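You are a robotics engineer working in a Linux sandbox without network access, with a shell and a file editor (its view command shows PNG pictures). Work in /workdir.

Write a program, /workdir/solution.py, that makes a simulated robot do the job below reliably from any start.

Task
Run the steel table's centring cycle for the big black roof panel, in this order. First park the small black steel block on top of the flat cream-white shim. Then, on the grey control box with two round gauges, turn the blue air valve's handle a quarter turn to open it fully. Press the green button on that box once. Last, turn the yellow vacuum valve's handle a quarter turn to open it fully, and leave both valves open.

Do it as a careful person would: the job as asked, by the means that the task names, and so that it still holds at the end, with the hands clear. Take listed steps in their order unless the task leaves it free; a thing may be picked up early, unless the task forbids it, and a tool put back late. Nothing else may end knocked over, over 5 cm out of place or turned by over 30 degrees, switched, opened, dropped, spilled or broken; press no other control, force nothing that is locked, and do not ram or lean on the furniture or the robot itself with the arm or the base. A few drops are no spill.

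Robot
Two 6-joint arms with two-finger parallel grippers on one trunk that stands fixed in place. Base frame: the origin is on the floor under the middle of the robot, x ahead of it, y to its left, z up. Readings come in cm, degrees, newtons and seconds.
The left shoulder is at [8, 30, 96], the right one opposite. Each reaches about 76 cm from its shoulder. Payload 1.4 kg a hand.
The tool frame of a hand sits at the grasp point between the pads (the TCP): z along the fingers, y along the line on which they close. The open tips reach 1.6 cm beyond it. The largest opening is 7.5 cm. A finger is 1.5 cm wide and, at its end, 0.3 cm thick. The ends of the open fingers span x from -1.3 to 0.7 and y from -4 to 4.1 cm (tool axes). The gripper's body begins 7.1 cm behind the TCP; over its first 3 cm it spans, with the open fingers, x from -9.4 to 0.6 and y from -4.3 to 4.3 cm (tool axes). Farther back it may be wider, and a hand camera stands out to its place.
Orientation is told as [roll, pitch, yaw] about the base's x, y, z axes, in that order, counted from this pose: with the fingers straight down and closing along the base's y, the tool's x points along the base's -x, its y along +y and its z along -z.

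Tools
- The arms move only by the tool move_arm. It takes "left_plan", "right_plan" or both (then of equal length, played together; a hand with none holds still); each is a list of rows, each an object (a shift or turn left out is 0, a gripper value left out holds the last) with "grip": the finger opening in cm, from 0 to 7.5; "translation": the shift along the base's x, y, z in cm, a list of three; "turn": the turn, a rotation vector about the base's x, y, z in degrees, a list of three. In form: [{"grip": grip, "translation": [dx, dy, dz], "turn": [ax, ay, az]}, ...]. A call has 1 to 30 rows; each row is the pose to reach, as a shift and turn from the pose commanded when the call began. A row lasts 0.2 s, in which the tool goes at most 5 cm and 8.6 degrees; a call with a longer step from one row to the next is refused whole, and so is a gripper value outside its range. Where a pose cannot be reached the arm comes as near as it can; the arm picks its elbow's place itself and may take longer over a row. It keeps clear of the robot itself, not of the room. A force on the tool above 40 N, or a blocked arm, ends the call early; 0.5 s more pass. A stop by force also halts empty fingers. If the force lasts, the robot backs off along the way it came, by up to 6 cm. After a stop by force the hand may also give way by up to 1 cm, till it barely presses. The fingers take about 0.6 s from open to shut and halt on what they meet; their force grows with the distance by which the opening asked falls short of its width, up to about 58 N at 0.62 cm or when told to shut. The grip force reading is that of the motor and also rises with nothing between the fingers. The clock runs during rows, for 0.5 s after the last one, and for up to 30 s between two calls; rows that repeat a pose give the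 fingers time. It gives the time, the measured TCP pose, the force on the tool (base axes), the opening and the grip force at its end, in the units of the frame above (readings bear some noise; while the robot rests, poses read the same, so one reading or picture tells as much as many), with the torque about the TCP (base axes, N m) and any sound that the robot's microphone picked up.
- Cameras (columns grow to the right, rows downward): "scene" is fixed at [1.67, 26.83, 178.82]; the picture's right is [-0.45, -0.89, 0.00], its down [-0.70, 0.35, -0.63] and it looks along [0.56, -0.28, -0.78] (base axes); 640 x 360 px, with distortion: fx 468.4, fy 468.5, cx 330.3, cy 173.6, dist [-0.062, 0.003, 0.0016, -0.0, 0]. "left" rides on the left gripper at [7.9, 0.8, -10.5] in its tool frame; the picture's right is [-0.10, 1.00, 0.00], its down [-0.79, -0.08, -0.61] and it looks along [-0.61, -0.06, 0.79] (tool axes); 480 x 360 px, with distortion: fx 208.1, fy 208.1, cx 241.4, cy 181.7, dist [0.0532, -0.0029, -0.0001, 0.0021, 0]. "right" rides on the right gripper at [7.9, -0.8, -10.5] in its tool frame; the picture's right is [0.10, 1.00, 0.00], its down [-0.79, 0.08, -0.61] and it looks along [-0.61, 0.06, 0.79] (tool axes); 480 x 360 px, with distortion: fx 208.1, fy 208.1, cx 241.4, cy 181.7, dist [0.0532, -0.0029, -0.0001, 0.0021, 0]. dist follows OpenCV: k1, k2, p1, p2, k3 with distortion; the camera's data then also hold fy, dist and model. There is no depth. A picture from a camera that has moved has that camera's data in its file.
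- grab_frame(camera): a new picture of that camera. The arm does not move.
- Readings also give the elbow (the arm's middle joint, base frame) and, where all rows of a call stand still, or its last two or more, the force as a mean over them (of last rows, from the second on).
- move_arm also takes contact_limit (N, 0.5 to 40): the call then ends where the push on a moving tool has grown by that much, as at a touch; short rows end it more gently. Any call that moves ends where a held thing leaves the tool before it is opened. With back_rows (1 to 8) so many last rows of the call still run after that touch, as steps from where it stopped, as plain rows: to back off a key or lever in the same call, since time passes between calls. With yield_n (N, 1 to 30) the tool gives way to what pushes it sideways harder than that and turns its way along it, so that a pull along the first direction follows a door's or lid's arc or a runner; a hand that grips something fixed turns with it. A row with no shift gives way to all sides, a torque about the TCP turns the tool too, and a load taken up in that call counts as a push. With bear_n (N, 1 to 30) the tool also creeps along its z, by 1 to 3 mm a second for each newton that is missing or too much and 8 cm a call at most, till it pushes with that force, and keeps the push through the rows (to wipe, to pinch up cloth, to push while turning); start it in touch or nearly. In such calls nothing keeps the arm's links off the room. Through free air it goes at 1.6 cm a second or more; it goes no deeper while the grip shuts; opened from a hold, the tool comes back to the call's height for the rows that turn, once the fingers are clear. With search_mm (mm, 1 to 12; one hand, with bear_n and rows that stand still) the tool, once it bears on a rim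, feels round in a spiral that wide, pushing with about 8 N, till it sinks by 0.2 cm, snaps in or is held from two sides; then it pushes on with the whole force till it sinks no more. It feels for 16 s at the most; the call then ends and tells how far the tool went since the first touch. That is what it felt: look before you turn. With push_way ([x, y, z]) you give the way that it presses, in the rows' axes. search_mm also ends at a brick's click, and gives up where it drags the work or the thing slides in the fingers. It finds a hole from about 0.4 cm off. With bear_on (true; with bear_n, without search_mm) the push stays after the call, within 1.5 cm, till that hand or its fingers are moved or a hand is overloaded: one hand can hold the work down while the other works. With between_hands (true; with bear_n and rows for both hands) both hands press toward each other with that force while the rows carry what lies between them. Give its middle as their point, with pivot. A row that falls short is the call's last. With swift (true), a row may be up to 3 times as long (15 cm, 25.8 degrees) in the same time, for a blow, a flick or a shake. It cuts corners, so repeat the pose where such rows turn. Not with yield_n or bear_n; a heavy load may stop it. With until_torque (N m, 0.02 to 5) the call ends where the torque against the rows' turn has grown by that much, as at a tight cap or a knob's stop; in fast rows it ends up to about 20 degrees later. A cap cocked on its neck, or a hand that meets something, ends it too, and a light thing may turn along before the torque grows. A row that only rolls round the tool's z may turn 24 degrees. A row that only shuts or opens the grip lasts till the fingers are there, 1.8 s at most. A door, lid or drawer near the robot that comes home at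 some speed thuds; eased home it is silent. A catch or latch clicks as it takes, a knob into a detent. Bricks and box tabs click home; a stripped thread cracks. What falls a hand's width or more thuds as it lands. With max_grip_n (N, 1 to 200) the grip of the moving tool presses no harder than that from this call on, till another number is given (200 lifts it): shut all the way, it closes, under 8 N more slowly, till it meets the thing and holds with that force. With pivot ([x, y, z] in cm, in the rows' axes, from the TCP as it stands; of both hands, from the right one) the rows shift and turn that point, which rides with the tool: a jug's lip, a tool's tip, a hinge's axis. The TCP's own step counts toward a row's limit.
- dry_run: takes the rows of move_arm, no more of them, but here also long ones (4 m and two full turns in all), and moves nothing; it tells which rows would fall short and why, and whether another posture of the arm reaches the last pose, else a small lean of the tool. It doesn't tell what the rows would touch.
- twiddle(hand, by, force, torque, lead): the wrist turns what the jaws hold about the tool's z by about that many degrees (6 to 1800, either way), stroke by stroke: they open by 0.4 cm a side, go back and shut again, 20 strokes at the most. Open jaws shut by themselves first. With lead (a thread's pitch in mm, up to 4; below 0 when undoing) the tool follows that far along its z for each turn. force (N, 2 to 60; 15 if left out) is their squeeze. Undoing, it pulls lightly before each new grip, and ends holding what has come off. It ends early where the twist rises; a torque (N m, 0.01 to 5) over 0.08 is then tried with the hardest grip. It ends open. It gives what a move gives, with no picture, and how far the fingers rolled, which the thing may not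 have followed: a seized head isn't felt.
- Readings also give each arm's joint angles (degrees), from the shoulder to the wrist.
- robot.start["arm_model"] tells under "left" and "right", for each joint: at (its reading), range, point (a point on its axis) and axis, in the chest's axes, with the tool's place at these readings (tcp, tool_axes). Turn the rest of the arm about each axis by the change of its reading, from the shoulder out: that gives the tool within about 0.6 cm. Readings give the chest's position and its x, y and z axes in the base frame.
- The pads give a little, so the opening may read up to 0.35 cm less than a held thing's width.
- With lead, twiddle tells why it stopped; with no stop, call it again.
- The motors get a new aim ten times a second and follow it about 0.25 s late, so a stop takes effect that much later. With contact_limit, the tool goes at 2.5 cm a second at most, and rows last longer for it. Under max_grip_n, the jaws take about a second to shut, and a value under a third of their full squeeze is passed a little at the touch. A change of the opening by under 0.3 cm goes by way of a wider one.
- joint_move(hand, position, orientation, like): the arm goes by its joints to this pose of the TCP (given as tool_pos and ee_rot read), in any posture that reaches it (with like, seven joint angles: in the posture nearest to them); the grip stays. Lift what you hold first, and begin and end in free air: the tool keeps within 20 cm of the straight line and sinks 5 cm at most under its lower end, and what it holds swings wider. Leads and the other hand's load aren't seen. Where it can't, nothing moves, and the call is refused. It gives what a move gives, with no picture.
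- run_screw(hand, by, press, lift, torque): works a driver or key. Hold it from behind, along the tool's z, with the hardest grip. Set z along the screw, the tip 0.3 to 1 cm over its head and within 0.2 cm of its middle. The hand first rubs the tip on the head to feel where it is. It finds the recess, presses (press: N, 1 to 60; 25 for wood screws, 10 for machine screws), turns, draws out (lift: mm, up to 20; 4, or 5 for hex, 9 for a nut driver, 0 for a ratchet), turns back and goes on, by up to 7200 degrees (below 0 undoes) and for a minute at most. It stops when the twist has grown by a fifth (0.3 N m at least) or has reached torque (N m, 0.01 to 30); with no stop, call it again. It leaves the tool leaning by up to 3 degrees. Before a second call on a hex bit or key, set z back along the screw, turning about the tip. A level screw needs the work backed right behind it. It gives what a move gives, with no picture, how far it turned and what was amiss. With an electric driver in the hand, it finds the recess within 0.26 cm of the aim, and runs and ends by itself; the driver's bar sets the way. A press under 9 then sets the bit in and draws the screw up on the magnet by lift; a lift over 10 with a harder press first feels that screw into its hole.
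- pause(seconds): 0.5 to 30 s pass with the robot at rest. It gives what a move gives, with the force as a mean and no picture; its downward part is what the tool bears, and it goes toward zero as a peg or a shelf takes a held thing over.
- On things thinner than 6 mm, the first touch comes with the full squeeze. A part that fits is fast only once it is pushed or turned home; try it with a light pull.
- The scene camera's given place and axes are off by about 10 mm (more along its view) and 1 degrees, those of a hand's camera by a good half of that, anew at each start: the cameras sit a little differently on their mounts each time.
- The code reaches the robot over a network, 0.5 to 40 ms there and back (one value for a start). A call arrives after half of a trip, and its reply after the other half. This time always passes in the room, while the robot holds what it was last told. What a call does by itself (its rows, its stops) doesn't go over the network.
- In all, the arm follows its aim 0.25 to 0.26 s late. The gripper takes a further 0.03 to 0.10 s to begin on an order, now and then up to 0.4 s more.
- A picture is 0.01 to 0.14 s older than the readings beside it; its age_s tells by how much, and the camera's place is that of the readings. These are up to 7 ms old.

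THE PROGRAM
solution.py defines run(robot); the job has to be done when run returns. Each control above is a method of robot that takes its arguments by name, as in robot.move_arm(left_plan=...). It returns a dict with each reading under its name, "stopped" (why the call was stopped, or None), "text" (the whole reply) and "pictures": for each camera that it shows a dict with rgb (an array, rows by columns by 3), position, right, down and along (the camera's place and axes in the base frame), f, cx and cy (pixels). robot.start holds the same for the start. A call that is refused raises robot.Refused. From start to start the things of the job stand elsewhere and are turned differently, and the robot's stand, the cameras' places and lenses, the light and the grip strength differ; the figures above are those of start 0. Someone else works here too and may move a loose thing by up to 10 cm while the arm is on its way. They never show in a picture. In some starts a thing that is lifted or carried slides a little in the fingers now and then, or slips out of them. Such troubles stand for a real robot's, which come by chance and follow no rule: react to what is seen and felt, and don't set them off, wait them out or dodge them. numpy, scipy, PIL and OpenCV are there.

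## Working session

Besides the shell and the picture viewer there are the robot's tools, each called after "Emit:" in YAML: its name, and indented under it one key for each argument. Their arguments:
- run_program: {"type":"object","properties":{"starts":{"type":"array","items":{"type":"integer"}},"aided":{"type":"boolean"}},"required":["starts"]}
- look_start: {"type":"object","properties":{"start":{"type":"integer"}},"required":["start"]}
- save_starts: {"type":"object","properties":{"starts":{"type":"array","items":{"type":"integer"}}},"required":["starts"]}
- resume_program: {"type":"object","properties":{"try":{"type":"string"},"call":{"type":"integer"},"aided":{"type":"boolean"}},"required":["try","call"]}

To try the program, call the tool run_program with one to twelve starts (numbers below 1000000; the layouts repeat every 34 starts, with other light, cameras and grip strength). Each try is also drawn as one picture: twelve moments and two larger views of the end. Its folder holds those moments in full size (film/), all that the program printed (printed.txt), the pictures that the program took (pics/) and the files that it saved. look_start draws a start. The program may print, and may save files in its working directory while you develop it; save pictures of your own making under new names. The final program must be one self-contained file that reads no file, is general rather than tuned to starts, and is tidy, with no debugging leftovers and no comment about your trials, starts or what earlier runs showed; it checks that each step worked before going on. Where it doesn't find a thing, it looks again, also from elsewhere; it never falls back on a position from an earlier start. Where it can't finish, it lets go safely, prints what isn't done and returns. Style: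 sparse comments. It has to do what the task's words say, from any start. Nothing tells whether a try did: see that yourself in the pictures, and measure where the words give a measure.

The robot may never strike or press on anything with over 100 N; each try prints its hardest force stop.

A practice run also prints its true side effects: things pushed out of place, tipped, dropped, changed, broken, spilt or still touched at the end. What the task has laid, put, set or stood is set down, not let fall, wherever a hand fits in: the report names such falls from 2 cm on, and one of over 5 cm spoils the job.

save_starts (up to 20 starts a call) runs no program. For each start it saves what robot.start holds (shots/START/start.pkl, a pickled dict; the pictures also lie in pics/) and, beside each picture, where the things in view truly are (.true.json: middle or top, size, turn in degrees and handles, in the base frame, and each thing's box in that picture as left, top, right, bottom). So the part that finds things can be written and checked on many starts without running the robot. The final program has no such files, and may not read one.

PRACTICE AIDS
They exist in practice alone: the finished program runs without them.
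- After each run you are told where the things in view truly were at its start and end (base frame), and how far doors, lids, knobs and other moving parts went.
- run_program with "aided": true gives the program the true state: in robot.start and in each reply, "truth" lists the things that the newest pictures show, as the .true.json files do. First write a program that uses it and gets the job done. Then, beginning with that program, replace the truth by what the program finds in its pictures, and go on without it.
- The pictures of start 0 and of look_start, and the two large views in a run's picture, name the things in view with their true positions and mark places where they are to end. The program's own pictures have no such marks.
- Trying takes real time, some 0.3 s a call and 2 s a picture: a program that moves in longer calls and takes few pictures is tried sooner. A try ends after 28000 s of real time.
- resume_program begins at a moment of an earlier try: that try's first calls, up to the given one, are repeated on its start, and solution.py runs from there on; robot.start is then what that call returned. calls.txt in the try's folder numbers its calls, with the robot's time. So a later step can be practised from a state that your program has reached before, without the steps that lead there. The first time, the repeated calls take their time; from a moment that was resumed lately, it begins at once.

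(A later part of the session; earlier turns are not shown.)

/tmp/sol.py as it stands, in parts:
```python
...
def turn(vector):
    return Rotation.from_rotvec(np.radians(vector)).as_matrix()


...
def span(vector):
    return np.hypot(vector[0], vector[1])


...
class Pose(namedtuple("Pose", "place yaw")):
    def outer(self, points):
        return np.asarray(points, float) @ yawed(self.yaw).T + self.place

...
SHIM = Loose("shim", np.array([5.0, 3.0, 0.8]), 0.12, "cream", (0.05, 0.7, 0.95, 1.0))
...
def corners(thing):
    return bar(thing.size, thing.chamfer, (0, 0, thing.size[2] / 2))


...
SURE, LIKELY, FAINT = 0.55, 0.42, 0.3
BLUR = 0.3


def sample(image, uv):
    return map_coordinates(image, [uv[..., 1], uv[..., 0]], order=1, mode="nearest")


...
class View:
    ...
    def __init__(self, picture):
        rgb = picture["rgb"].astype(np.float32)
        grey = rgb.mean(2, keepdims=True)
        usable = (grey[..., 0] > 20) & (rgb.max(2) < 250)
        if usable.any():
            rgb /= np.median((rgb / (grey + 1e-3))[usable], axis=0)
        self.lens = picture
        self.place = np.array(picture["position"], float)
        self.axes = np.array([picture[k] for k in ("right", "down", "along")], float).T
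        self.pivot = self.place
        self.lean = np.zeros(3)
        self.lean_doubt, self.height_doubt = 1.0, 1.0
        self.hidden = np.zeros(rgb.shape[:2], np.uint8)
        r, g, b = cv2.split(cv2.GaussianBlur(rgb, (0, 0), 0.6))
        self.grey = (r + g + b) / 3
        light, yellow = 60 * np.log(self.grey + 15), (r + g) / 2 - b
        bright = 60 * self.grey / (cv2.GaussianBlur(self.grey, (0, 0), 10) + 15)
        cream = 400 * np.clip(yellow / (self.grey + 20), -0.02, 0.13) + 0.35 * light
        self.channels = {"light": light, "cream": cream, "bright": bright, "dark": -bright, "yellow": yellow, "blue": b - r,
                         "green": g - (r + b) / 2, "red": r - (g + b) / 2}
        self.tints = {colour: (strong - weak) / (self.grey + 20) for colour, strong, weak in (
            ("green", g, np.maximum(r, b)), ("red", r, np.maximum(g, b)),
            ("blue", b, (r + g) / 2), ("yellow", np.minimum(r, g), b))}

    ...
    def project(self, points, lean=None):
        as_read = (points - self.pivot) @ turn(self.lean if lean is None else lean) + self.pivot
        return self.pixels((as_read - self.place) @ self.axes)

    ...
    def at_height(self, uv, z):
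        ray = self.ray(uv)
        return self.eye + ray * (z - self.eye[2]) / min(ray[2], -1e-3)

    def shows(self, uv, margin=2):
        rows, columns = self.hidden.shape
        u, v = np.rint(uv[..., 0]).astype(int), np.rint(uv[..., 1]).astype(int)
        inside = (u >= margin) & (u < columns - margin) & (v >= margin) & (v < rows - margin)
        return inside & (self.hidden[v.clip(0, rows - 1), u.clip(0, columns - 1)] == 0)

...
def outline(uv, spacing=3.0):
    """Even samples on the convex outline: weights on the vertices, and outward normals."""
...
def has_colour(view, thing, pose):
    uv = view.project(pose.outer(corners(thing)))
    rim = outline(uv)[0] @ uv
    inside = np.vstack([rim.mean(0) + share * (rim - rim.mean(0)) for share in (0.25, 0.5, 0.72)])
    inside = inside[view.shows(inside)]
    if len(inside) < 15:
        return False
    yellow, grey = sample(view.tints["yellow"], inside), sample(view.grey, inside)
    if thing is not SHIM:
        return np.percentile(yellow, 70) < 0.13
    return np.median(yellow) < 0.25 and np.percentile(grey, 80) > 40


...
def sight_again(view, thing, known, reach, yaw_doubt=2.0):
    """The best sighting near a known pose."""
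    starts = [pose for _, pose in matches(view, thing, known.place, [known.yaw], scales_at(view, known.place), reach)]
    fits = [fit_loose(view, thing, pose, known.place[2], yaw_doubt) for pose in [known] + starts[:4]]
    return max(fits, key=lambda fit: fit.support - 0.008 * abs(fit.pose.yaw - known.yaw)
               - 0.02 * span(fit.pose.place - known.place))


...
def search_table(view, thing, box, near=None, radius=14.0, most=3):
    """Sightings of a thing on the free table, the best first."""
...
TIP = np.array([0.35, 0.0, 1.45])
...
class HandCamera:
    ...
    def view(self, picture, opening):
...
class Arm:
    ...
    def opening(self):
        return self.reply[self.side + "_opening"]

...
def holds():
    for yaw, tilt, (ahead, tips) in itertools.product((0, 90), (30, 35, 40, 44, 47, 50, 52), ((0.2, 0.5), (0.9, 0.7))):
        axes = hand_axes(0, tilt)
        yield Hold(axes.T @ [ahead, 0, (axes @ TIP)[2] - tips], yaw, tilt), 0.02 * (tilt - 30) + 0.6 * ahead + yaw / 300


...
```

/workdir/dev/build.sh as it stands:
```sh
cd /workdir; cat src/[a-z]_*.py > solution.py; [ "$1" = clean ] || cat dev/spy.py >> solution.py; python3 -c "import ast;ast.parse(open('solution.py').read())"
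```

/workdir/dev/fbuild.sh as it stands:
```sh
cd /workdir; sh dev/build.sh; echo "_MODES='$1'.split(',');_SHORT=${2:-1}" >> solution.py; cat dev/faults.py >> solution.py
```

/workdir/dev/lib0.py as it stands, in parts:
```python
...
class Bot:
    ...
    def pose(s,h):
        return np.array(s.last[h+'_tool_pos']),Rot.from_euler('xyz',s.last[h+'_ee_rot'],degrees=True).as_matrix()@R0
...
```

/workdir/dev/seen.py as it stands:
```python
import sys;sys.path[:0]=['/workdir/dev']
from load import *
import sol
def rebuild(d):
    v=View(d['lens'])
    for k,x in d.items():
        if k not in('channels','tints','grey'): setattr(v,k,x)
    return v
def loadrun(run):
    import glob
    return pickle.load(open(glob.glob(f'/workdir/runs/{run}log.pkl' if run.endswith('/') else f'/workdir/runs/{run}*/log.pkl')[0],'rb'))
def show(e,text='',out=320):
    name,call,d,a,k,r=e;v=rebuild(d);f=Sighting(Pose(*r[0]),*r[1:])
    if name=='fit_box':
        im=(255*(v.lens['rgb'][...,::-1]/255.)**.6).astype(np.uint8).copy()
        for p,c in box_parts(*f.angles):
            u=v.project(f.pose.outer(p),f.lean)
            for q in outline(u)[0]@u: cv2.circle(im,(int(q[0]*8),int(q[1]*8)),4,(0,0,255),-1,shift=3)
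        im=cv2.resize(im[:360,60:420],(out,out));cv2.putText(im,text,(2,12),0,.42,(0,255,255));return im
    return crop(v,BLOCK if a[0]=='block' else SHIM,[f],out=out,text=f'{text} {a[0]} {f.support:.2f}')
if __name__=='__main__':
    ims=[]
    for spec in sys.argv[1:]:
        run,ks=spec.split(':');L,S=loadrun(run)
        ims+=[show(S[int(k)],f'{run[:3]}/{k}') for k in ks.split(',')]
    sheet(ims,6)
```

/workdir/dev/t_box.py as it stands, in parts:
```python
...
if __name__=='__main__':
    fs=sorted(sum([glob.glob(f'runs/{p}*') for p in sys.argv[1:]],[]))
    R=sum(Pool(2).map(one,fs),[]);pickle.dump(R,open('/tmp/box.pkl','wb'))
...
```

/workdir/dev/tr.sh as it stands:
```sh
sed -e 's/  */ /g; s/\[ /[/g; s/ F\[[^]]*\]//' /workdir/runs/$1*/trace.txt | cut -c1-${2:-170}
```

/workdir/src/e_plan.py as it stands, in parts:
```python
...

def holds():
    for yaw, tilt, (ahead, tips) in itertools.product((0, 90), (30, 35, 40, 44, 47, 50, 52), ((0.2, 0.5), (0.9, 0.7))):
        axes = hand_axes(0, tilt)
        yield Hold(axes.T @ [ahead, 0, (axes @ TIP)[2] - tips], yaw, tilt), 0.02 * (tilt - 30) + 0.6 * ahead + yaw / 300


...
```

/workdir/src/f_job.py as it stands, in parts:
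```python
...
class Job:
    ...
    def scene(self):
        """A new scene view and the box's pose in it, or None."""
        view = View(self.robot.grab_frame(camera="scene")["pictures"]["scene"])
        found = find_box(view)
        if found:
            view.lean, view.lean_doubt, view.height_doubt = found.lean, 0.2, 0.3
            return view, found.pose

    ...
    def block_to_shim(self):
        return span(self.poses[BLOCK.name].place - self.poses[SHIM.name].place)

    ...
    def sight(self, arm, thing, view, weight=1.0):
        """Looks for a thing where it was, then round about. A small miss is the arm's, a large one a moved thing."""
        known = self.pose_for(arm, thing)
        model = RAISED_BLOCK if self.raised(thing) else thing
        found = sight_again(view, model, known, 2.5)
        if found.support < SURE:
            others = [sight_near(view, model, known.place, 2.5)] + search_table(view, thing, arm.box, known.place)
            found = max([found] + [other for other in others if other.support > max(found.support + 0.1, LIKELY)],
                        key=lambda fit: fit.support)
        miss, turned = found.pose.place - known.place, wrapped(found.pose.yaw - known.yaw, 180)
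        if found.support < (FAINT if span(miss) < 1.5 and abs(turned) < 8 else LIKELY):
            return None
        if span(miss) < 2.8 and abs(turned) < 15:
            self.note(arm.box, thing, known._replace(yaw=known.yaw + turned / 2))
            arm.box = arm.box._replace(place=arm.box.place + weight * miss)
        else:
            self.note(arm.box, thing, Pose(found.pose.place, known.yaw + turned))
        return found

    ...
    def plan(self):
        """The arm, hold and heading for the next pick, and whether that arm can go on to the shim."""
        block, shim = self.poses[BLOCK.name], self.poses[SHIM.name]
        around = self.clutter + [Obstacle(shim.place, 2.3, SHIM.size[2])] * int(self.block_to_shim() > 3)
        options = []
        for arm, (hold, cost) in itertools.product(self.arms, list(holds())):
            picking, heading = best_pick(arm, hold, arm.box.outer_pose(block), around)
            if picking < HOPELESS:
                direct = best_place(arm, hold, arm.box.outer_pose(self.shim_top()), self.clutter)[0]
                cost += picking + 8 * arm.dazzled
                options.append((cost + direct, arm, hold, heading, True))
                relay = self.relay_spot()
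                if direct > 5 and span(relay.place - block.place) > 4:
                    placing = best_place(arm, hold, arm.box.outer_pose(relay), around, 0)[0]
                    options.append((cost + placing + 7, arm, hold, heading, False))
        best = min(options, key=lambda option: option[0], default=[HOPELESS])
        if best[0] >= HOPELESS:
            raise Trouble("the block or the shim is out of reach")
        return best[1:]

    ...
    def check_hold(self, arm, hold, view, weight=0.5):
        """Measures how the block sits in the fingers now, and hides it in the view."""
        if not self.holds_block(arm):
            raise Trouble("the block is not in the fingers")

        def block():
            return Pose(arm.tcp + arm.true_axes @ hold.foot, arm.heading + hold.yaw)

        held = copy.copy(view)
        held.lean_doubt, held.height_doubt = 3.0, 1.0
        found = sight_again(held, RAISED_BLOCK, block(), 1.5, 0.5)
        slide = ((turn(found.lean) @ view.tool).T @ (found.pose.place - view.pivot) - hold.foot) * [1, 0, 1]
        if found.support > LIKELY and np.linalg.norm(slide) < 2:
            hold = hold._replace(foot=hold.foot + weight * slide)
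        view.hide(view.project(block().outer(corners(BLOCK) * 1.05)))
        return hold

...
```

```bash
cd /workdir; sh dev/tr.sh 017_start63 160 | grep -v 'TRUTH \(green\|red\|white\|gauge\|air\|vac\|cent\)' | grep -v '^ #' | cut -c1-150 | head -130
```

```text
 TRUTH setting block ([51.9, -13.8, 91.2], -20.0, 0)
 TRUTH nylon shim ([59.7, -7.9, 90.4], 160.0, 0)
 TRUTH brass air union ([75.0, -8.0, 90.9], 0.0, 0)
 see 0 box [61.21 23.32 89.57] -0.4 lean [-0.44 -0.25 -0.01] [0.01 0.5 ] [0.9 0.91 0.96 0.99 0.46 0.63 0.84 0.89 0.85]
 see 1 box [61.26 23.38 89.55] -0.5 lean [-0.39 -0.28 -0.02] [0.04 0.4 ] [0.89 0.9 0.96 0.99 0.47 0.63 0.84 0.89 0.85]
 see 2 box [61.27 23.37 89.54] -0.5 lean [-0.4 -0.3 -0.02] [0.11 0.49] [0.88 0.91 0.96 0.99 0.46 0.63 0.84 0.89 0.85]
> survey block shim
 see 3 box [61.23 23.43 89.52] -0.4 lean [-0.36 -0.27 -0.01] [0.15 0.33] [0.9 0.9 0.97 0.97 0.47 0.63 0.84 0.89 0.86]
 see 4 box [61.31 23.43 89.51] -0.5 lean [-0.36 -0.32 -0.02] [0.07 0.31] [0.91 0.9 0.97 0.97 0.46 0.63 0.84 0.89 0.86]
 see 5 box [61.24 23.42 89.53] -0.5 lean [-0.36 -0.28 -0.02] [0.1 0.29] [0.9 0.9 0.97 0.98 0.46 0.63 0.84 0.89 0.86]
 see 6 block [52.31 -14.04 89.5 ] 159.8 lean [-0.39 -0.28 -0.02] [] 0.66
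 see 7 block [74.96 -9.08 89.54] 41.4 lean [-0.35 -0.28 -0.02] [] 0.37
 see 8 block [51.46 -16.2 89.5 ] 159.9 lean [-0.38 -0.27 -0.02] [] 0.36
 see 9 shim [60.18 -8.17 89.47] 159.3 lean [-0.38 -0.28 -0.02] [] 0.77
 see 10 shim [75.72 -9.73 89.52] -1.4 lean [-0.38 -0.27 -0.02] [] 0.22
< survey None
< plan right (Hold(foot=array([1.1 , 0. , 1.42]), yaw=0, tilt=44), 180, True) clutter []
 see 11 box [60.66 23. 90.43] -0.6 lean [-1.05 0.19 1.55] [-0.32 -0.49] [0.96 0.84 0.86 0.87 0.87 0.45 0.67 0.73 0.79]
< plan right (Hold(foot=array([1.1 , 0. , 1.42]), yaw=0, tilt=44), 180, True) clutter []
FAULT shim [-4.37 2.82 0. ] -39.054351217554625
< plan right (Hold(foot=array([0.92, 0. , 1.66]), yaw=90, tilt=35), -90, True) clutter []
> pick right 
 see 12 block [51.86 -13.56 89.89] 160.1 lean [1.17 -0.41 1.45] [] 0.77
< sight True miss 9.98 [-5.76 7.43 0. ]
 see 13 block [51.82 -13.35 89.82] 159.7 lean [0.7 -0.16 1.61] [] 0.75
< sight True miss 9.98 [-5.76 7.43 0. ]
 TRUTH setting block ([51.7, -13.7, 91.3], -19.0, 0)
 see 14 block [51.67 -13.43 89.98] 159.8 lean [-3.72 1.1 0.65] [] 0.6
< hold [0.83 -0. 1.54] -> [0.78 0. 1.49]
< pick Hold(foot=array([0.78, 0. , 1.49]), yaw=90, tilt=35)
> carry right 
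 TRUTH setting block ([51.2, -14.0, 93.9], -20.0, 2)
 TRUTH setting block ([55.0, -5.3, 95.0], -58.0, 2)
 see 15 block [54.95 -4.83 94.13] 120.8 lean [-1.51 2.79 -1.3 ] [] 0.59
< hold [0.78 0. 1.49] -> [0.79 0. 1.44]
 see 16 shim [56.85 -0.25 90.33] 119.5 lean [-1.88 0.41 1.79] [] 0.08
 see 17 shim [55.64 -1.82 90.7 ] 45.9 lean [-3.23 1.68 1.57] [] 0.08
 see 18 shim [59.86 -7.57 90.11] 159.3 lean [-0.84 0.63 1.51] [] 0.32
 see 19 shim [79.4 -7.88 89.72] -1.6 lean [-1.69 0.01 1.55] [] 0.36
 TRUTH setting block ([46.2, -5.1, 93.9], -59.0, 3)
 see 20 block [46.28 -4.74 93.08] 119.9 lean [-0.67 1.59 2.26] [] 0.75
< hold [0.79 0. 1.44] -> [0.81 0. 1.42]
 see 21 shim [58.31 -6.52 90.25] 119.8 lean [-1.49 1.26 1.66] [] 0.14
 see 22 shim [60.41 -6.44 89.82] 65.2 lean [-0.26 0.55 1.55] [] 0.23
 see 23 shim [46.12 -1.55 91.03] 90.5 lean [-2.47 0.26 1.46] [] 0.27
 see 24 shim [48.47 2.73 89.66] -4.1 lean [-0.11 -0.52 1.54] [] 0.25
 see 25 shim [60.14 -7.81 90.19] 159.3 lean [-1. 0.56 1.51] [] 0.37
> survey shim
 see 26 box [61.26 23.34 89.53] -0.4 lean [-0.42 -0.29 -0.01] [0.01 0.38] [0.9 0.9 0.97 0.98 0.45 0.64 0.84 0.89 0.86]
 see 27 box [61.25 23.36 89.54] -0.5 lean [-0.41 -0.28 -0.01] [0.06 0.31] [0.9 0.9 0.98 0.98 0.45 0.64 0.84 0.89 0.85]
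 see 28 box [61.26 23.37 89.54] -0.5 lean [-0.4 -0.28 -0.02] [0.03 0.32] [0.9 0.9 0.97 0.98 0.45 0.64 0.84 0.89 0.85]
 see 29 shim [60.21 -8.26 89.48] -20.2 lean [-0.43 -0.29 -0.01] [] 0.75
 see 30 shim [75.75 -9.59 89.52] 1.0 lean [-0.43 -0.29 -0.01] [] 0.24
< survey None
 TRUTH setting block ([55.0, -4.8, 95.1], -59.0, 3)
 see 31 block [55.23 -4.51 94.1 ] 119.6 lean [-0.98 3.76 4.53] [] 0.67
< hold [0.81 0. 1.42] -> [0.82 0. 1.59]
 TRUTH setting block ([59.8, -7.6, 94.7], -49.0, 2)
 see 32 block [61.33 -6.43 93.22] 129.8 lean [9.65 -11.6 1.25] [] 0.69
< hold [0.82 0. 1.59] -> [0.71 0. 2.25]
 see 33 shim [59.88 -7.68 90.05] -20.8 lean [-1.33 0.65 1.73] [] 0.34
 see 34 shim [59.9 -7.67 90.04] 159.1 lean [-1.3 0.55 1.55] [] 0.34
 see 35 shim [77.83 -7.39 89.76] 26.6 lean [-0.79 0.51 1.55] [] 0.4
 see 36 shim [59.62 -6.2 89.36] 68.9 lean [-0.87 0.87 1.6 ] [] 0.23
> set_down right 
 TRUTH setting block ([59.2, -8.3, 93.3], -49.0, 1)
 TRUTH setting block ([59.4, -8.4, 93.1], -49.0, 2)
 TRUTH setting block ([59.1, -8.5, 92.1], -49.0, 2)
 TRUTH nylon shim ([59.8, -7.9, 90.4], 160.0, 1)
 TRUTH setting block ([59.1, -8.5, 92.0], -50.0, 0)
 TRUTH nylon shim ([59.8, -7.9, 90.4], 160.0, 0)
< set_down None
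< carry True
 see 37 shim [59.92 -7.74 89.96] -20.6 lean [-1.05 1. 1.6 ] [] 0.06
 see 38 shim [63.07 -8.13 90.13] 24.6 lean [-0.93 0.89 1.57] [] 0.11
 see 39 shim [77.5 -6.82 89.87] 11.9 lean [0.01 -0.1 1.55] [] 0.48
 see 40 shim [76.83 -6.93 89.92] 11.3 lean [0.23 0.1 1.53] [] 0.43
< sight True miss 4.28 [-3.6 2.6 0. ]
! plan the block or the shim is out of reach
> recover
< recover None
> survey block
 see 41 box [61.28 23.43 89.5 ] -0.4 lean [-0.36 -0.3 -0.01] [0.03 0.32] [0.91 0.91 0.98 0.98 0.47 0.63 0.84 0.89 0.86]
 see 42 box [61.32 23.43 89.5 ] -0.5 lean [-0.36 -0.33 -0.02] [0.05 0.32] [0.91 0.91 0.98 0.98 0.47 0.64 0.84 0.89 0.86]
 see 43 box [61.27 23.43 89.52] -0.4 lean [-0.36 -0.29 -0.01] [0.04 0.35] [0.91 0.91 0.98 0.98 0.47 0.64 0.84 0.89 0.86]
 see 44 block [75.04 -9.08 89.5 ] 40.7 lean [-0.35 -0.33 -0.02] [] 0.37
 see 45 block [59.55 -9.26 89.52] 129.6 lean [-0.37 -0.33 -0.02] [] 0.68
 see 46 block [78.7 7.15 89.52] 94.4 lean [-0.36 -0.32 -0.02] [] 0.25
< survey None
> survey shim
 see 47 box [61.22 23.39 89.53] -0.4 lean [-0.38 -0.26 -0.01] [0.04 0.31] [0.89 0.89 0.97 0.98 0.46 0.64 0.84 0.89 0.86]
 see 48 box [61.2 23.44 89.52] -0.4 lean [-0.36 -0.25 -0.01] [0.23 0.44] [0.88 0.9 0.97 0.98 0.47 0.64 0.84 0.89 0.86]
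 see 49 box [61.23 23.43 89.53] -0.4 lean [-0.36 -0.27 -0.02] [0.04 0.42] [0.89 0.89 0.97 0.99 0.47 0.64 0.84 0.89 0.87]
 see 50 shim [60.23 -7.98 89.54] 158.1 lean [-0.35 -0.26 -0.02] [] 0.36
 see 51 shim [74.99 -10.18 89.54] 75.7 lean [-0.36 -0.25 -0.02] [] 0.22
 see 52 shim [78.34 -7.31 89.93] 14.2 lean [-0.33 -0.72 1.48] [] 0.44
 see 53 shim [58.69 -6.77 89.99] 69.8 lean [-0.79 -0.05 1.52] [] 0.21
 see 54 shim [46.92 0.77 90.33] 3.7 lean [-1.54 2.67 1.63] [] 0.25
 see 55 shim [73.58 -8.57 90.07] 22.2 lean [-1.15 1.31 1.53] [] 0.34
 see 56 shim [46.57 1.13 89.95] 87.6 lean [-0.53 2.41 1.49] [] 0.22
 see 57 box [60.85 23.09 88.96] -0.5 lean [-0.5 -3.07 0.73] [0.1 -0.3] [0.92 0.96 0.75 0.75 0.81 0.84 0.9 0.95 0.87]
 see 58 shim [79.06 -9.84 88.77] 151.1 lean [-2.8 -3.99 0.79] [] 0.43
 see 59 shim [60.49 -6.53 88.91] -3.9 lean [-2.03 -2.57 0.74] [] 0.25
 see 60 shim [47.21 -9.3 88.86] 91.9 lean [-2.05 -2.28 0.82] [] 0.16
< survey None
< plan right (Hold(foot=array([1.03, 0. , 1.53]), yaw=90, tilt=40), -90, False) clutter [array([14.2, -30.6, 0.9])]
> pick right 
 see 61 block [59.28 -7.88 90.81] 129.9 lean [-0.05 0.56 1.41] [] 0.75
< sight True miss 16.25 [-18.94 3.29 0. ]
 see 62 block [59.22 -7.91 90.82] 130.0 lean [-0.01 0.53 1.44] [] 0.73
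< sight True miss 16.25 [-18.94 3.29 0. ]
 TRUTH setting block ([59.1, -8.5, 92.0], -49.0, 0)
 TRUTH nylon shim ([59.7, -7.9, 90.4], 160.0, 0)
! check_hold the block is not in the fingers
! pick the block is not in the fingers
> recover
< recover None
> survey block
 see 63 box [61.32 23.43 89.49] -0.5 lean [-0.36 -0.33 -0.01] [0.16 0.49] [0.89 0.91 0.97 0.99 0.47 0.64 0.84 0.89 0.85]
 see 64 box [61.3 23.4 89.5] -0.5 lean [-0.37 -0.31 -0.02] [0.16 0.48] [0.89 0.91 0.97 0.98 0.47 0.65 0.84 0.89 0.85]
 see 65 box [61.31 23.4 89.5 ] -0.5 lean [-0.38 -0.32 -0.02] [0.15 0.41] [0.89 0.9 0.97 0.98 0.46 0.64 0.84 0.89 0.85]
 see 66 block [75.02 -9.1 89.5 ] 41.0 lean [-0.37 -0.32 -0.02] [] 0.37
 see 67 block [59.52 -9.28 89.52] 129.8 lean [-0.39 -0.32 -0.02] [] 0.68
 see 68 block [78.74 7.03 89.52] 92.2 lean [-0.37 -0.31 -0.02] [] 0.25
< survey None
> survey shim
 see 69 box [61.25 23.38 89.53] -0.5 lean [-0.39 -0.28 -0.01] [0.1 0.27] [0.9 0.91 0.97 0.98 0.45 0.63 0.85 0.89 0.85]
 see 70 box [61.24 23.43 89.5 ] -0.5 lean [-0.35 -0.27 -0.01] [0.11 0.31] [0.9 0.9 0.97 0.98 0.45 0.63 0.85 0.89 0.85]
 see 71 box [61.2 23.3 89.56] -0.5 lean [-0.45 -0.25 -0.02] [-0.01 0.27] [0.9 0.91 0.97 0.98 0.45 0.64 0.84 0.89 0.85]
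 see 72 shim [60.22 -7.95 89.5 ] 157.6 lean [-0.35 -0.27 -0.01] [] 0.38
```

```bash
cd /workdir; python3 dev/seen.py 017_start63:18,19,25,32,33,35,37,39,50,52,58,61; python3 - <<'E'
import sys;sys.path[:0]=['dev']
from seen import *
L,S=loadrun('017_start63');ims=[(255*(S[k][2]['lens']['rgb'][...,::-1]/255.)**.7).astype(np.uint8) for k in (18,33,37)]
a=cv2.imread('v/a.png');b=np.hstack(ims);b=cv2.resize(b,(a.shape[1],int(b.shape[0]*a.shape[1]/b.shape[1])));cv2.imwrite('v/a.png',np.vstack([a,b]))
E
```

```text
(no output)
```

View /workdir/v/a.png

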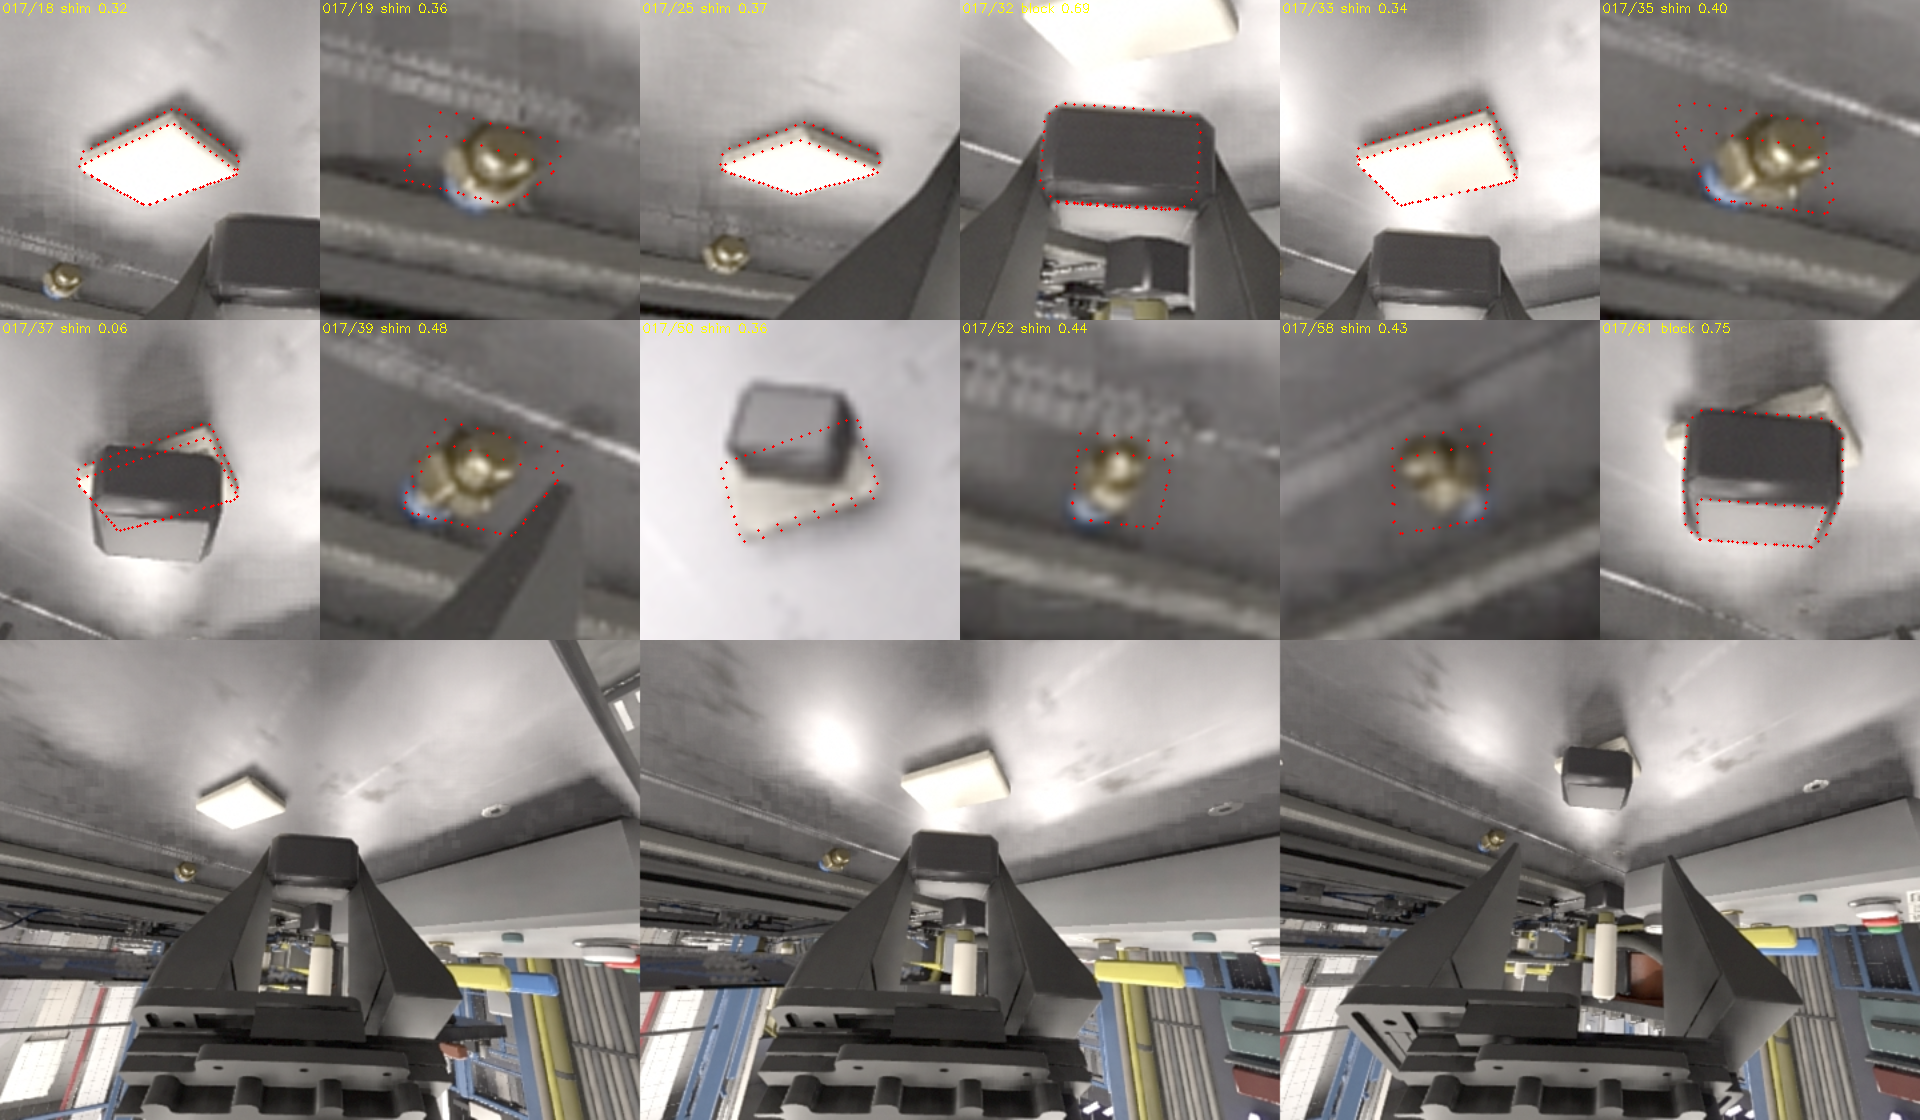

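```bash
cd /workdir; sh dev/tr.sh 017_start63 160 | grep -v 'TRUTH \(green\|red\|white\|gauge\|air\|vac\|cent\)' | sed -n '/see 61 block/,/! check_hold/p'; cat > dev/t_dec.py <<'E'
import sys;sys.path[:0]=['/workdir/dev']
from seen import *
import glob,os
from multiprocessing import Pool
def stats(v,thing,f):
    v=copy.copy(v);v.lean=f.lean
    uv=v.project(f.pose.outer(corners(thing)));rim=outline(uv)[0]@uv
    inside=np.vstack([rim.mean(0)+s*(rim-rim.mean(0)) for s in(.25,.5,.72)]);inside=inside[v.shows(inside)]
    return np.percentile(sample(v.tints['yellow'],inside),[50,70,85]) if len(inside) else np.zeros(3)
def one(f):
    run=os.path.basename(f);L,S=loadrun(run+'/');out=[];seen=set()
    for i,e in enumerate(S):
        if e[0]!='sight_again' or e[3][0]!='shim': continue
        v=rebuild(e[2]);known=Pose(*e[3][1])
        if e[5][3]<.25 and run[:3]=='017': continue
        r=sol.sight_again(v,SHIM,known,2.5)
        fits=[x for x in S[:i] if x[0]=='fit_box'];side=list(L[e[1]][2]['pictures'])[0]
        fits=[x for x in fits if side in L[x[1]][2]['pictures'] and 'tool' in x[2]] or fits
        box=Pose(*fits[-1][5][0]);box=box._replace(place=np.r_[box.place[:2],known.place[2]])
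        d=[x for x in sol.search_table(v,SHIM,box,known.place) if span(x.pose.place-known.place)>4]
        held=L[e[1]][2][side+'_opening']<5.5
        out.append((run,i,held,e[5][3],r.support,stats(v,SHIM,r),[(x.support,span(x.pose.place-known.place),stats(v,SHIM,x)) for x in d[:1]]))
    return out
if __name__=='__main__':
    fs=sorted(sum([glob.glob(f'runs/{p}*') for p in sys.argv[1:]],[]))
    R=sum(Pool(2).map(one,fs),[])
    for held in(True,False):
        print('held',held,'old',np.sort([r[3] for r in R if r[2]==held]),'\n new',np.sort([r[4] for r in R if r[2]==held]))
    print('tints of the true',np.percentile([r[5] for r in R if r[4]>.3],[50,90,100],axis=0))
    for r in R:
        if r[6] and r[6][0][0]>.27: print(r[0],r[1],r[2],f'{r[4]:.2f} decoy {r[6][0][0]:.2f} at {r[6][0][1]:.1f}',r[6][0][2])
E
time python3 dev/t_dec.py 011 012 013 014 015 016 017
```

```text
 see 61 block [59.28 -7.88 90.81] 129.9 lean [-0.05 0.56 1.41] [] 0.75
< sight True miss 16.25 [-18.94 3.29 0. ]
 #48 r t211 pos[58.83 -8.42 96.33] lag[0.3 0.41 -0.19] rot[0.2 -0.2 -0. ] sl3.1 o5.95 
 see 62 block [59.22 -7.91 90.82] 130.0 lean [-0.01 0.53 1.44] [] 0.73
< sight True miss 16.25 [-18.94 3.29 0. ]
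 #50 r t212 pos[59.33 -7.92 96.6 ] lag[0.06 0.3 -0.46] rot[-0.1 0.6 -0.1] sl2.8 o5.95 
 #51 r t215 pos[59.11 -7.89 92.18] lag[0.04 0.17 0.02] rot[0.1 0.1 -0.1] sl4.4 o5.95 
 TRUTH setting block ([59.1, -8.5, 92.0], -49.0, 0)
 TRUTH nylon shim ([59.7, -7.9, 90.4], 160.0, 0)
 #52 r t216 pos[59.11 -7.9 92.17] lag[0.04 0.18 0.03] rot[0.2 0.2 -0.2] sl4.4 o5.67 
! check_hold the block is not in the fingersmultiprocessing.pool.RemoteTraceback: 
"""
Traceback (most recent call last):
  File "/workdir/dev/t_dec.py", line 21, in one
    held=L[e[1]][2][side+'_opening']<5.5
         ~~~~~~~~~~^^^^^^^^^^^^^^^^^
KeyError: 'right_opening'
"""

The above exception was the direct cause of the following exception:

Traceback (most recent call last):
  File "/workdir/dev/t_dec.py", line 26, in <module>
    R=sum(Pool(2).map(one,fs),[])
          ~~~~~~~~~~~^^^^^^^^
KeyError: 'right_opening'

real	0m18.991s
user	0m30.294s
sys	0m0.517s
```

```bash
cd /workdir; sed -i "s/held=L\[e\[1\]\]\[2\]\[side+'_opening'\]<5.5/held=[l[2][side+'_opening'] for l in L[:e[1]] if side+'_opening' in l[2]][-1]<5.5/" dev/t_dec.py; time python3 dev/t_dec.py 011 012 013 014 015 016 017
```

```text
held True old [0.34 0.36 0.39 0.4  0.59 0.6  0.61 0.62 0.63 0.64 0.65 0.66 0.66 0.68 0.69 0.69 0.69 0.7  0.7  0.71 0.71 0.71 0.72 0.72 0.72 0.72 0.73 0.73 0.73 0.74 0.74 0.74 0.75 0.77 0.77 0.78 0.78 0.78 0.79
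 0.8  0.82] 
 new [0.34 0.36 0.39 0.4  0.59 0.6  0.61 0.62 0.63 0.64 0.65 0.66 0.66 0.68 0.69 0.69 0.69 0.7  0.7  0.71 0.71 0.71 0.72 0.72 0.72 0.72 0.73 0.73 0.73 0.74 0.74 0.74 0.75 0.77 0.77 0.78 0.78 0.78 0.79
 0.8  0.82]
held False old [0.25 0.26 0.28 0.3  0.3  0.34 0.34 0.36 0.38 0.4  0.43 0.43 0.44 0.46 0.47 0.47 0.48 0.48 0.48 0.5  0.5  0.51 0.51 0.51 0.52 0.56 0.56 0.57 0.58 0.58 0.59 0.61 0.61 0.62 0.63 0.65 0.76] 
 new [0.25 0.26 0.28 0.3  0.3  0.34 0.34 0.36 0.38 0.4  0.43 0.43 0.44 0.46 0.47 0.47 0.48 0.48 0.48 0.5  0.5  0.51 0.51 0.51 0.52 0.56 0.56 0.57 0.58 0.58 0.59 0.61 0.61 0.62 0.63 0.65 0.76]
tints of the true [[0.07 0.08 0.08]
 [0.08 0.08 0.08]
 [0.08 0.08 0.09]]
012_start30 16 True 0.70 decoy 0.55 at 16.7 [0.24 0.26 0.28]
012_start30 18 False 0.63 decoy 0.51 at 15.4 [0.24 0.26 0.27]
013_start106 16 True 0.79 decoy 0.36 at 14.1 [0.23 0.25 0.28]
013_start106 18 False 0.57 decoy 0.33 at 13.7 [0.23 0.25 0.28]
013_start108 16 True 0.74 decoy 0.39 at 16.5 [0.21 0.23 0.24]
013_start108 18 False 0.47 decoy 0.43 at 17.8 [0.22 0.24 0.25]
014_start113 20 True 0.61 decoy 0.32 at 10.6 [0.23 0.25 0.27]
014_start116 19 True 0.68 decoy 0.47 at 17.0 [0.25 0.26 0.28]
014_start116 20 False 0.48 decoy 0.42 at 14.8 [0.24 0.26 0.27]
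014_start118 23 True 0.59 decoy 0.41 at 11.8 [0.25 0.27 0.31]
014_start118 24 False 0.51 decoy 0.35 at 10.9 [0.23 0.27 0.3 ]
014_start119 20 True 0.71 decoy 0.42 at 16.2 [0.22 0.26 0.29]
014_start119 21 False 0.58 decoy 0.36 at 15.1 [0.21 0.24 0.28]
015_start122 17 True 0.75 decoy 0.43 at 16.2 [0.24 0.26 0.28]
015_start122 18 False 0.44 decoy 0.44 at 16.0 [0.21 0.24 0.27]
015_start124 21 True 0.73 decoy 0.58 at 21.1 [0.25 0.27 0.31]
015_start124 22 False 0.50 decoy 0.55 at 19.1 [0.21 0.27 0.34]
015_start125 20 False 0.34 decoy 0.32 at 5.4 [-0.01 -0.01 -0.01]
016_start99 21 False 0.48 decoy 0.28 at 8.1 [-0.03 -0.02 -0.02]
017_start61 17 True 0.72 decoy 0.73 at 4.2 [0.07 0.07 0.08]
017_start61 19 True 0.72 decoy 0.27 at 8.4 [-0. -0. -0.]
017_start63 33 True 0.34 decoy 0.36 at 18.5 [0.23 0.25 0.29]
017_start63 109 False 0.62 decoy 0.40 at 17.0 [0.23 0.26 0.27]
017_start69 20 True 0.40 decoy 0.80 at 4.4 [0.08 0.08 0.08]
017_start69 25 True 0.78 decoy 0.39 at 21.2 [0.2  0.24 0.25]
real	2m25.216s
user	4m36.226s
sys	0m1.533s
```

```bash
cd /workdir; python3 - <<'E'
import sys;sys.path[:0]=['dev']; from ed import *
sub(B,"return np.median(yellow) < 0.25 and","return np.percentile(yellow, 70) < 0.16 and")
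sub(A,"""        cream = 400 * np.clip(yellow / (self.grey + 20), -0.02, 0.13) + 0.35 * light
""","""        washed = np.clip((cv2.GaussianBlur(picture["rgb"].max(2).astype(np.float32), (0, 0), 0.6) - 245) / 8, 0, 1)
        cream = 400 * np.clip(yellow / (self.grey + 20), WASH * washed - 0.02, 0.13) + 0.35 * light
""")
sub(A,"BLUR = 0.3\n","BLUR = 0.3\nWASH = 0.0\n")
E
cat > dev/t_w.py <<'E'
import sys;sys.path[:0]=['/workdir/dev']
from seen import *
import glob,os
from multiprocessing import Pool
def one(f):
    run=os.path.basename(f);L,S=loadrun(run+'/');out=[]
    for i,e in enumerate(S):
        if e[0]=='fit_box' or e[3][0]!='shim' or e[5][3]<.25: continue
        known=Pose(*e[5][0]);row=[]
        for w in(0,.05,.09):
            sol.WASH=w;v=rebuild(e[2]);known=known._replace(place=v.at_height(v.project(known.place,e[5][1]),known.place[2]))
            u=v.project(known.outer(corners(SHIM)));sat=(sample(v.lens['rgb'].max(2).astype(float),(u+u.mean(0))/2)>245).mean()
            if sat<.1: break
            row.append(sol.sight_again(v,SHIM,known,1.5).support)
        if row: out.append((run,i,'tool' in e[2],round(sat,2),round(e[5][3],2),np.array(row)))
    return out
if __name__=='__main__':
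    fs=sorted(sum([glob.glob(f'runs/{p}*') for p in sys.argv[1:]],[]))
    for r in sum(Pool(2).map(one,fs),[]): print(*r)
E
python3 dev/t_w.py 011 012 013 014 015 016 017
```

```text
011_start28 7 True 0.25 0.84 [0.85 0.85 0.85]
011_start30 9 True 1.0 0.28 [0.25 0.05 0.05]
013_start106 16 True 0.38 0.79 [0.79 0.79 0.79]
013_start108 9 False 0.08 0.82 [0.82 0.82]
013_start110 9 False 0.58 0.56 [0.56 0.56 0.57]
013_start110 10 False 0.08 0.33 [0.34 0.36]
013_start110 13 True 0.5 0.73 [0.72 0.73 0.74]
013_start110 20 True 0.12 0.66 [0.67 0.67 0.67]
013_start110 50 False 0.17 0.33 [0.34 0.36 0.33]
013_start110 83 False 0.25 0.34 [0.35 0.34 0.31]
013_start110 111 False 0.17 0.34 [0.35 0.37 0.33]
013_start110 133 False 0.12 0.33 [0.33 0.36 0.32]
013_start110 161 False 0.5 0.33 [0.34 0.33 0.31]
013_start110 211 False 0.08 0.33 [0.34]
013_start110 241 False 0.17 0.35 [0.35 0.36 0.33]
013_start110 263 False 0.08 0.34 [0.34 0.37]
013_start110 297 False 0.17 0.34 [0.34 0.37 0.33]
013_start110 331 False 0.25 0.35 [0.35 0.35 0.31]
013_start110 359 False 0.08 0.34 [0.34 0.38]
013_start110 381 False 0.08 0.34 [0.35]
013_start110 408 False 0.08 0.33 [0.34 0.36]
013_start110 431 False 0.25 0.33 [0.33 0.32 0.31]
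013_start110 459 False 0.5 0.34 [0.34 0.34 0.31]
013_start110 481 False 0.08 0.34 [0.35]
013_start110 508 False 0.25 0.35 [0.36 0.36 0.33]
014_start110 9 False 0.5 0.56 [0.56 0.56 0.57]
014_start110 10 False 0.5 0.33 [0.33 0.33 0.31]
014_start110 13 True 0.33 0.72 [0.72 0.72 0.71]
014_start110 20 True 0.12 0.65 [0.65 0.65 0.65]
014_start110 22 True 0.12 0.46 [0.46 0.46 0.49]
014_start113 9 False 1.0 0.64 [0.64 0.71 0.76]
014_start113 13 True 0.25 0.64 [0.64 0.7  0.67]
014_start117 10 False 1.0 0.29 [0.29 0.29 0.28]
014_start117 20 True 0.12 0.69 [0.69 0.69 0.69]
014_start118 17 True 0.5 0.46 [0.45 0.67 0.7 ]
014_start119 11 False 0.71 0.32 [0.32 0.3  0.3 ]
014_start119 14 True 0.38 0.4 [0.4  0.66 0.7 ]
014_start119 20 True 0.38 0.71 [0.7  0.72 0.73]
014_start119 21 True 0.08 0.58 [0.59]
015_start121 9 False 0.75 0.79 [0.79 0.79 0.79]
015_start121 20 True 0.12 0.82 [0.82 0.82 0.82]
015_start122 17 True 0.08 0.75 [0.75 0.75]
015_start124 9 False 0.62 0.59 [0.6 0.6 0.6]
015_start125 9 False 1.0 0.79 [0.79 0.79 0.79]
015_start125 19 True 0.38 0.6 [0.61 0.67 0.69]
015_start126 15 True 0.25 0.66 [0.66 0.66 0.66]
015_start126 20 True 0.5 0.26 [0.3  0.29 0.3 ]
016_start65 10 False 1.0 0.36 [0.36 0.55 0.53]
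016_start65 13 True 0.5 0.47 [0.47 0.51 0.56]
016_start65 15 True 0.29 0.41 [0.41 0.54 0.61]
016_start65 20 True 0.5 0.72 [0.72 0.73 0.75]
016_start96 9 False 0.88 0.79 [0.79 0.79 0.79]
016_start96 11 False 0.25 0.28 [0.28 0.28 0.28]
016_start99 20 True 0.42 0.77 [0.77 0.74 0.71]
016_start99 23 True 0.12 0.28 [0.29 0.32 0.32]
017_start34 20 True 1.0 0.43 [0.43 0.53 0.64]
017_start59 9 False 1.0 0.77 [0.77 0.77 0.74]
017_start59 10 False 0.21 0.25 [0.25 0.25 0.25]
017_start60 18 True 0.58 0.4 [0.4  0.5  0.54]
017_start60 19 True 0.58 0.4 [0.4  0.5  0.54]
017_start60 33 True 1.0 0.36 [0.37 0.64 0.74]
017_start60 34 True 1.0 0.36 [0.37 0.64 0.74]
017_start60 35 True 1.0 0.32 [0.37 0.64 0.74]
017_start60 38 True 0.12 0.28 [0.28 0.32 0.33]
017_start63 9 False 0.67 0.77 [0.77 0.77 0.77]
017_start63 18 True 1.0 0.32 [0.32 0.69 0.81]
017_start63 25 True 1.0 0.37 [0.38 0.69 0.77]
017_start63 29 False 1.0 0.75 [0.75 0.75 0.76]
017_start63 33 True 1.0 0.34 [0.35 0.57 0.63]
017_start63 34 True 1.0 0.34 [0.35 0.57 0.63]
017_start63 94 False 0.83 0.78 [0.79 0.79 0.79]
017_start63 104 True 0.46 0.39 [0.39 0.66 0.74]
017_start63 105 True 0.62 0.28 [0.37 0.63 0.71]
017_start63 106 True 0.67 0.39 [0.39 0.66 0.74]
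017_start67 24 True 1.0 0.64 [0.67 0.69 0.73]
017_start69 10 False 0.58 0.34 [0.35 0.35 0.35]
017_start69 11 False 0.5 0.31 [0.31 0.31 0.31]
```

```bash
cd /workdir; python3 - <<'E'
import sys;sys.path[:0]=['dev']; from ed import *
sub(A,"WASH * washed","0.08 * washed");sub(A,"WASH = 0.0\n","")
E
cat > dev/t_held.py <<'E'
import sys;sys.path[:0]=['/workdir/dev']
from seen import *
import glob,os
for f in sorted(sum([glob.glob(f'runs/{p}*') for p in sys.argv[1:]],[])):
    run=os.path.basename(f);L,S=loadrun(run+'/');o=run[4:]
    for i,e in enumerate(S):
        if e[0]=='sight_again' and e[3][0]=='block' and e[2]['lean_doubt']==3 and e[2]['height_doubt']==1:
            d=e[2];r=e[5]
            foot=(turn(r[1])@d['tool']).T@(r[0][0]-d['pivot'])
            o+=f" | {i} {foot} L{np.linalg.norm(r[1]-d['lean']):.0f} {r[3]:.2f}"
    print(o.replace('  ',' '))
E
python3 dev/t_held.py 014 015 016 017
```

```text
start110 | 18 [0.59 0.05 1.96] L1 0.73 | 19 [ 0.54 -0.  2. ] L4 0.74
start113 | 18 [1.16 0.08 1.59] L3 0.51 | 19 [1.14 0.01 1.54] L3 0.79
start114 | 17 [1.24 0.01 1.64] L7 0.73 | 18 [0.91 0.05 1.7 ] L4 0.60
start116 | 17 [1.24 0.04 1.43] L6 0.66 | 18 [1.23 0.04 1.46] L7 0.83
start117 | 18 [0.94 0.03 1.62] L3 0.64 | 19 [0.9 0.01 2.26] L5 0.75
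start118 | 21 [1.2 0.04 1.1 ] L4 0.70 | 22 [1.1 0.06 1.39] L2 0.70
start119 | 18 [1.58 0.02 0.69] L2 0.53 | 19 [ 0.97 -0.01 1.45] L3 0.77
start120 | 15 [ 0.86 -0.  1.69] L2 0.62 | 16 [0.92 0.04 1.45] L1 0.62
start121 | 18 [0.77 0.03 1.93] L1 0.67 | 19 [0.82 0.06 1.66] L4 0.72
start122 | 15 [ 0.92 -0.06 1.53] L4 0.53 | 16 [ 0.76 -0.04 1.92] L1 0.76
start123 | 20 [1.27 0.08 1.21] L1 0.73 | 21 [1.21 0.16 1.6 ] L7 0.72
start124 | 19 [1.43 0.03 0.86] L2 0.55 | 20 [1.24 0.07 1.17] L3 0.69
start125 | 17 [1.19 0.  1.24] L2 0.58 | 18 [ 1.22 -0.01 1.64] L3 0.75
start126 | 13 [ 1.1 -0.01 1.32] L2 0.65 | 14 [ 1.06 -0.02 1.59] L4 0.71
start62 | 18 [ 1.03 -0.  1.61] L3 0.55 | 19 [ 0.86 -0.01 1.84] L3 0.58
start65 | 18 [0.92 0.05 2.01] L1 0.59 | 19 [ 0.84 -0.04 2.08] L3 0.55
start96 | 18 [0.94 0.01 1.56] L3 0.52 | 19 [0.78 0.04 1.85] L3 0.63
start99 | 18 [0.93 0.02 1.71] L1 0.60 | 19 [ 0.82 -0.03 1.84] L3 0.60
start34 | 15 [0.85 0.04 1.56] L3 0.62 | 16 [ 0.81 -0.02 1.79] L1 0.84 | 22 [0.78 0.01 1.84] L1 0.79
start59 | 18 [1.22 0.03 1.54] L4 0.65 | 19 [ 1.29 -0.03 1.99] L6 0.84 | 24 [0.91 0.15 2.12] L8 0.62
start60 | 15 [0.81 0.06 1.81] L2 0.63 | 16 [0.75 0.08 1.88] L3 0.73 | 20 [0.67 0.  2. ] L2 0.54 | 31 [0.81 0.03 1.8 ] L1 0.79 | 32 [0.77 0.  1.88] L2 0.81
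start61 | 15 [ 1.11 -0.04 1.46] L2 0.69 | 16 [1.19 0.06 1.38] L3 0.60 | 18 [ 1.01 -0.01 1.61] L3 0.62
start63 | 14 [0.74 0.01 1.47] L3 0.60 | 15 [0.8 0.02 1.39] L4 0.59 | 20 [ 0.82 -0.02 1.4 ] L1 0.75 | 31 [ 0.84 -0.05 1.75] L4 0.67 | 32 [ 0.6 -0.18 2.9 ] L16 0.69 | 83 [ 1.12 -0.04 1.84] L11 0.72 | 84 [ 1.1 -0.05 1.86] L13 0.74 | 98 [1.06 0.02 1.54] L1 0.64 | 99 [ 1.17 -0.  1.68] L6 0.75 | 103 [1.22 0.01 1.61] L7 0.83 | 108 [1.16 0.  1.69] L7 0.74
start66 | 22 [1.22 0.05 1.24] L2 0.63 | 23 [1.11 0.15 1.18] L3 0.63
start67 | 22 [1.17 0.05 1.91] L9 0.69 | 23 [0.87 0.24 2.27] L9 0.59
start69 | 18 [1.1 0.08 1.57] L1 0.63 | 19 [ 1.2 -0.01 1.26] L3 0.66 | 24 [1.09 0.02 1.53] L2 0.62
```

```bash
cd /workdir; python3 - <<'E'
import sys;sys.path[:0]=['dev']; from ed import *
sub(F,"""            found = max([found] + [other for other in others if other.support > max(found.support + 0.1, LIKELY)],
                        key=lambda fit: fit.support)
""","""            others = [other for other in others if other.support > max(found.support + 0.1, LIKELY)
                      and span(other.pose.place - known.place) < 13]
            found = max([found] + others, key=lambda fit: fit.support)
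""")
sub(F,"if found.support > LIKELY and np.linalg.norm(slide) < 2:","if found.support > LIKELY and np.linalg.norm(slide) < 2 and np.linalg.norm(found.lean - view.lean) < 10:")
sub(F,"list(holds())","list(holds(0.5 * (self.block_to_shim() < 5)))")
sub(E,"def holds():\n","def holds(higher):\n    \"\"\"Holds and their costs. A block on the shim is taken higher up, so that the fingers miss the shim.\"\"\"\n")
sub(E,"(axes @ TIP)[2] - tips]","(axes @ TIP)[2] - tips - higher]")
E
sh dev/fbuild.sh slip,late,late,slide,relay
```

```text
(no output)
```

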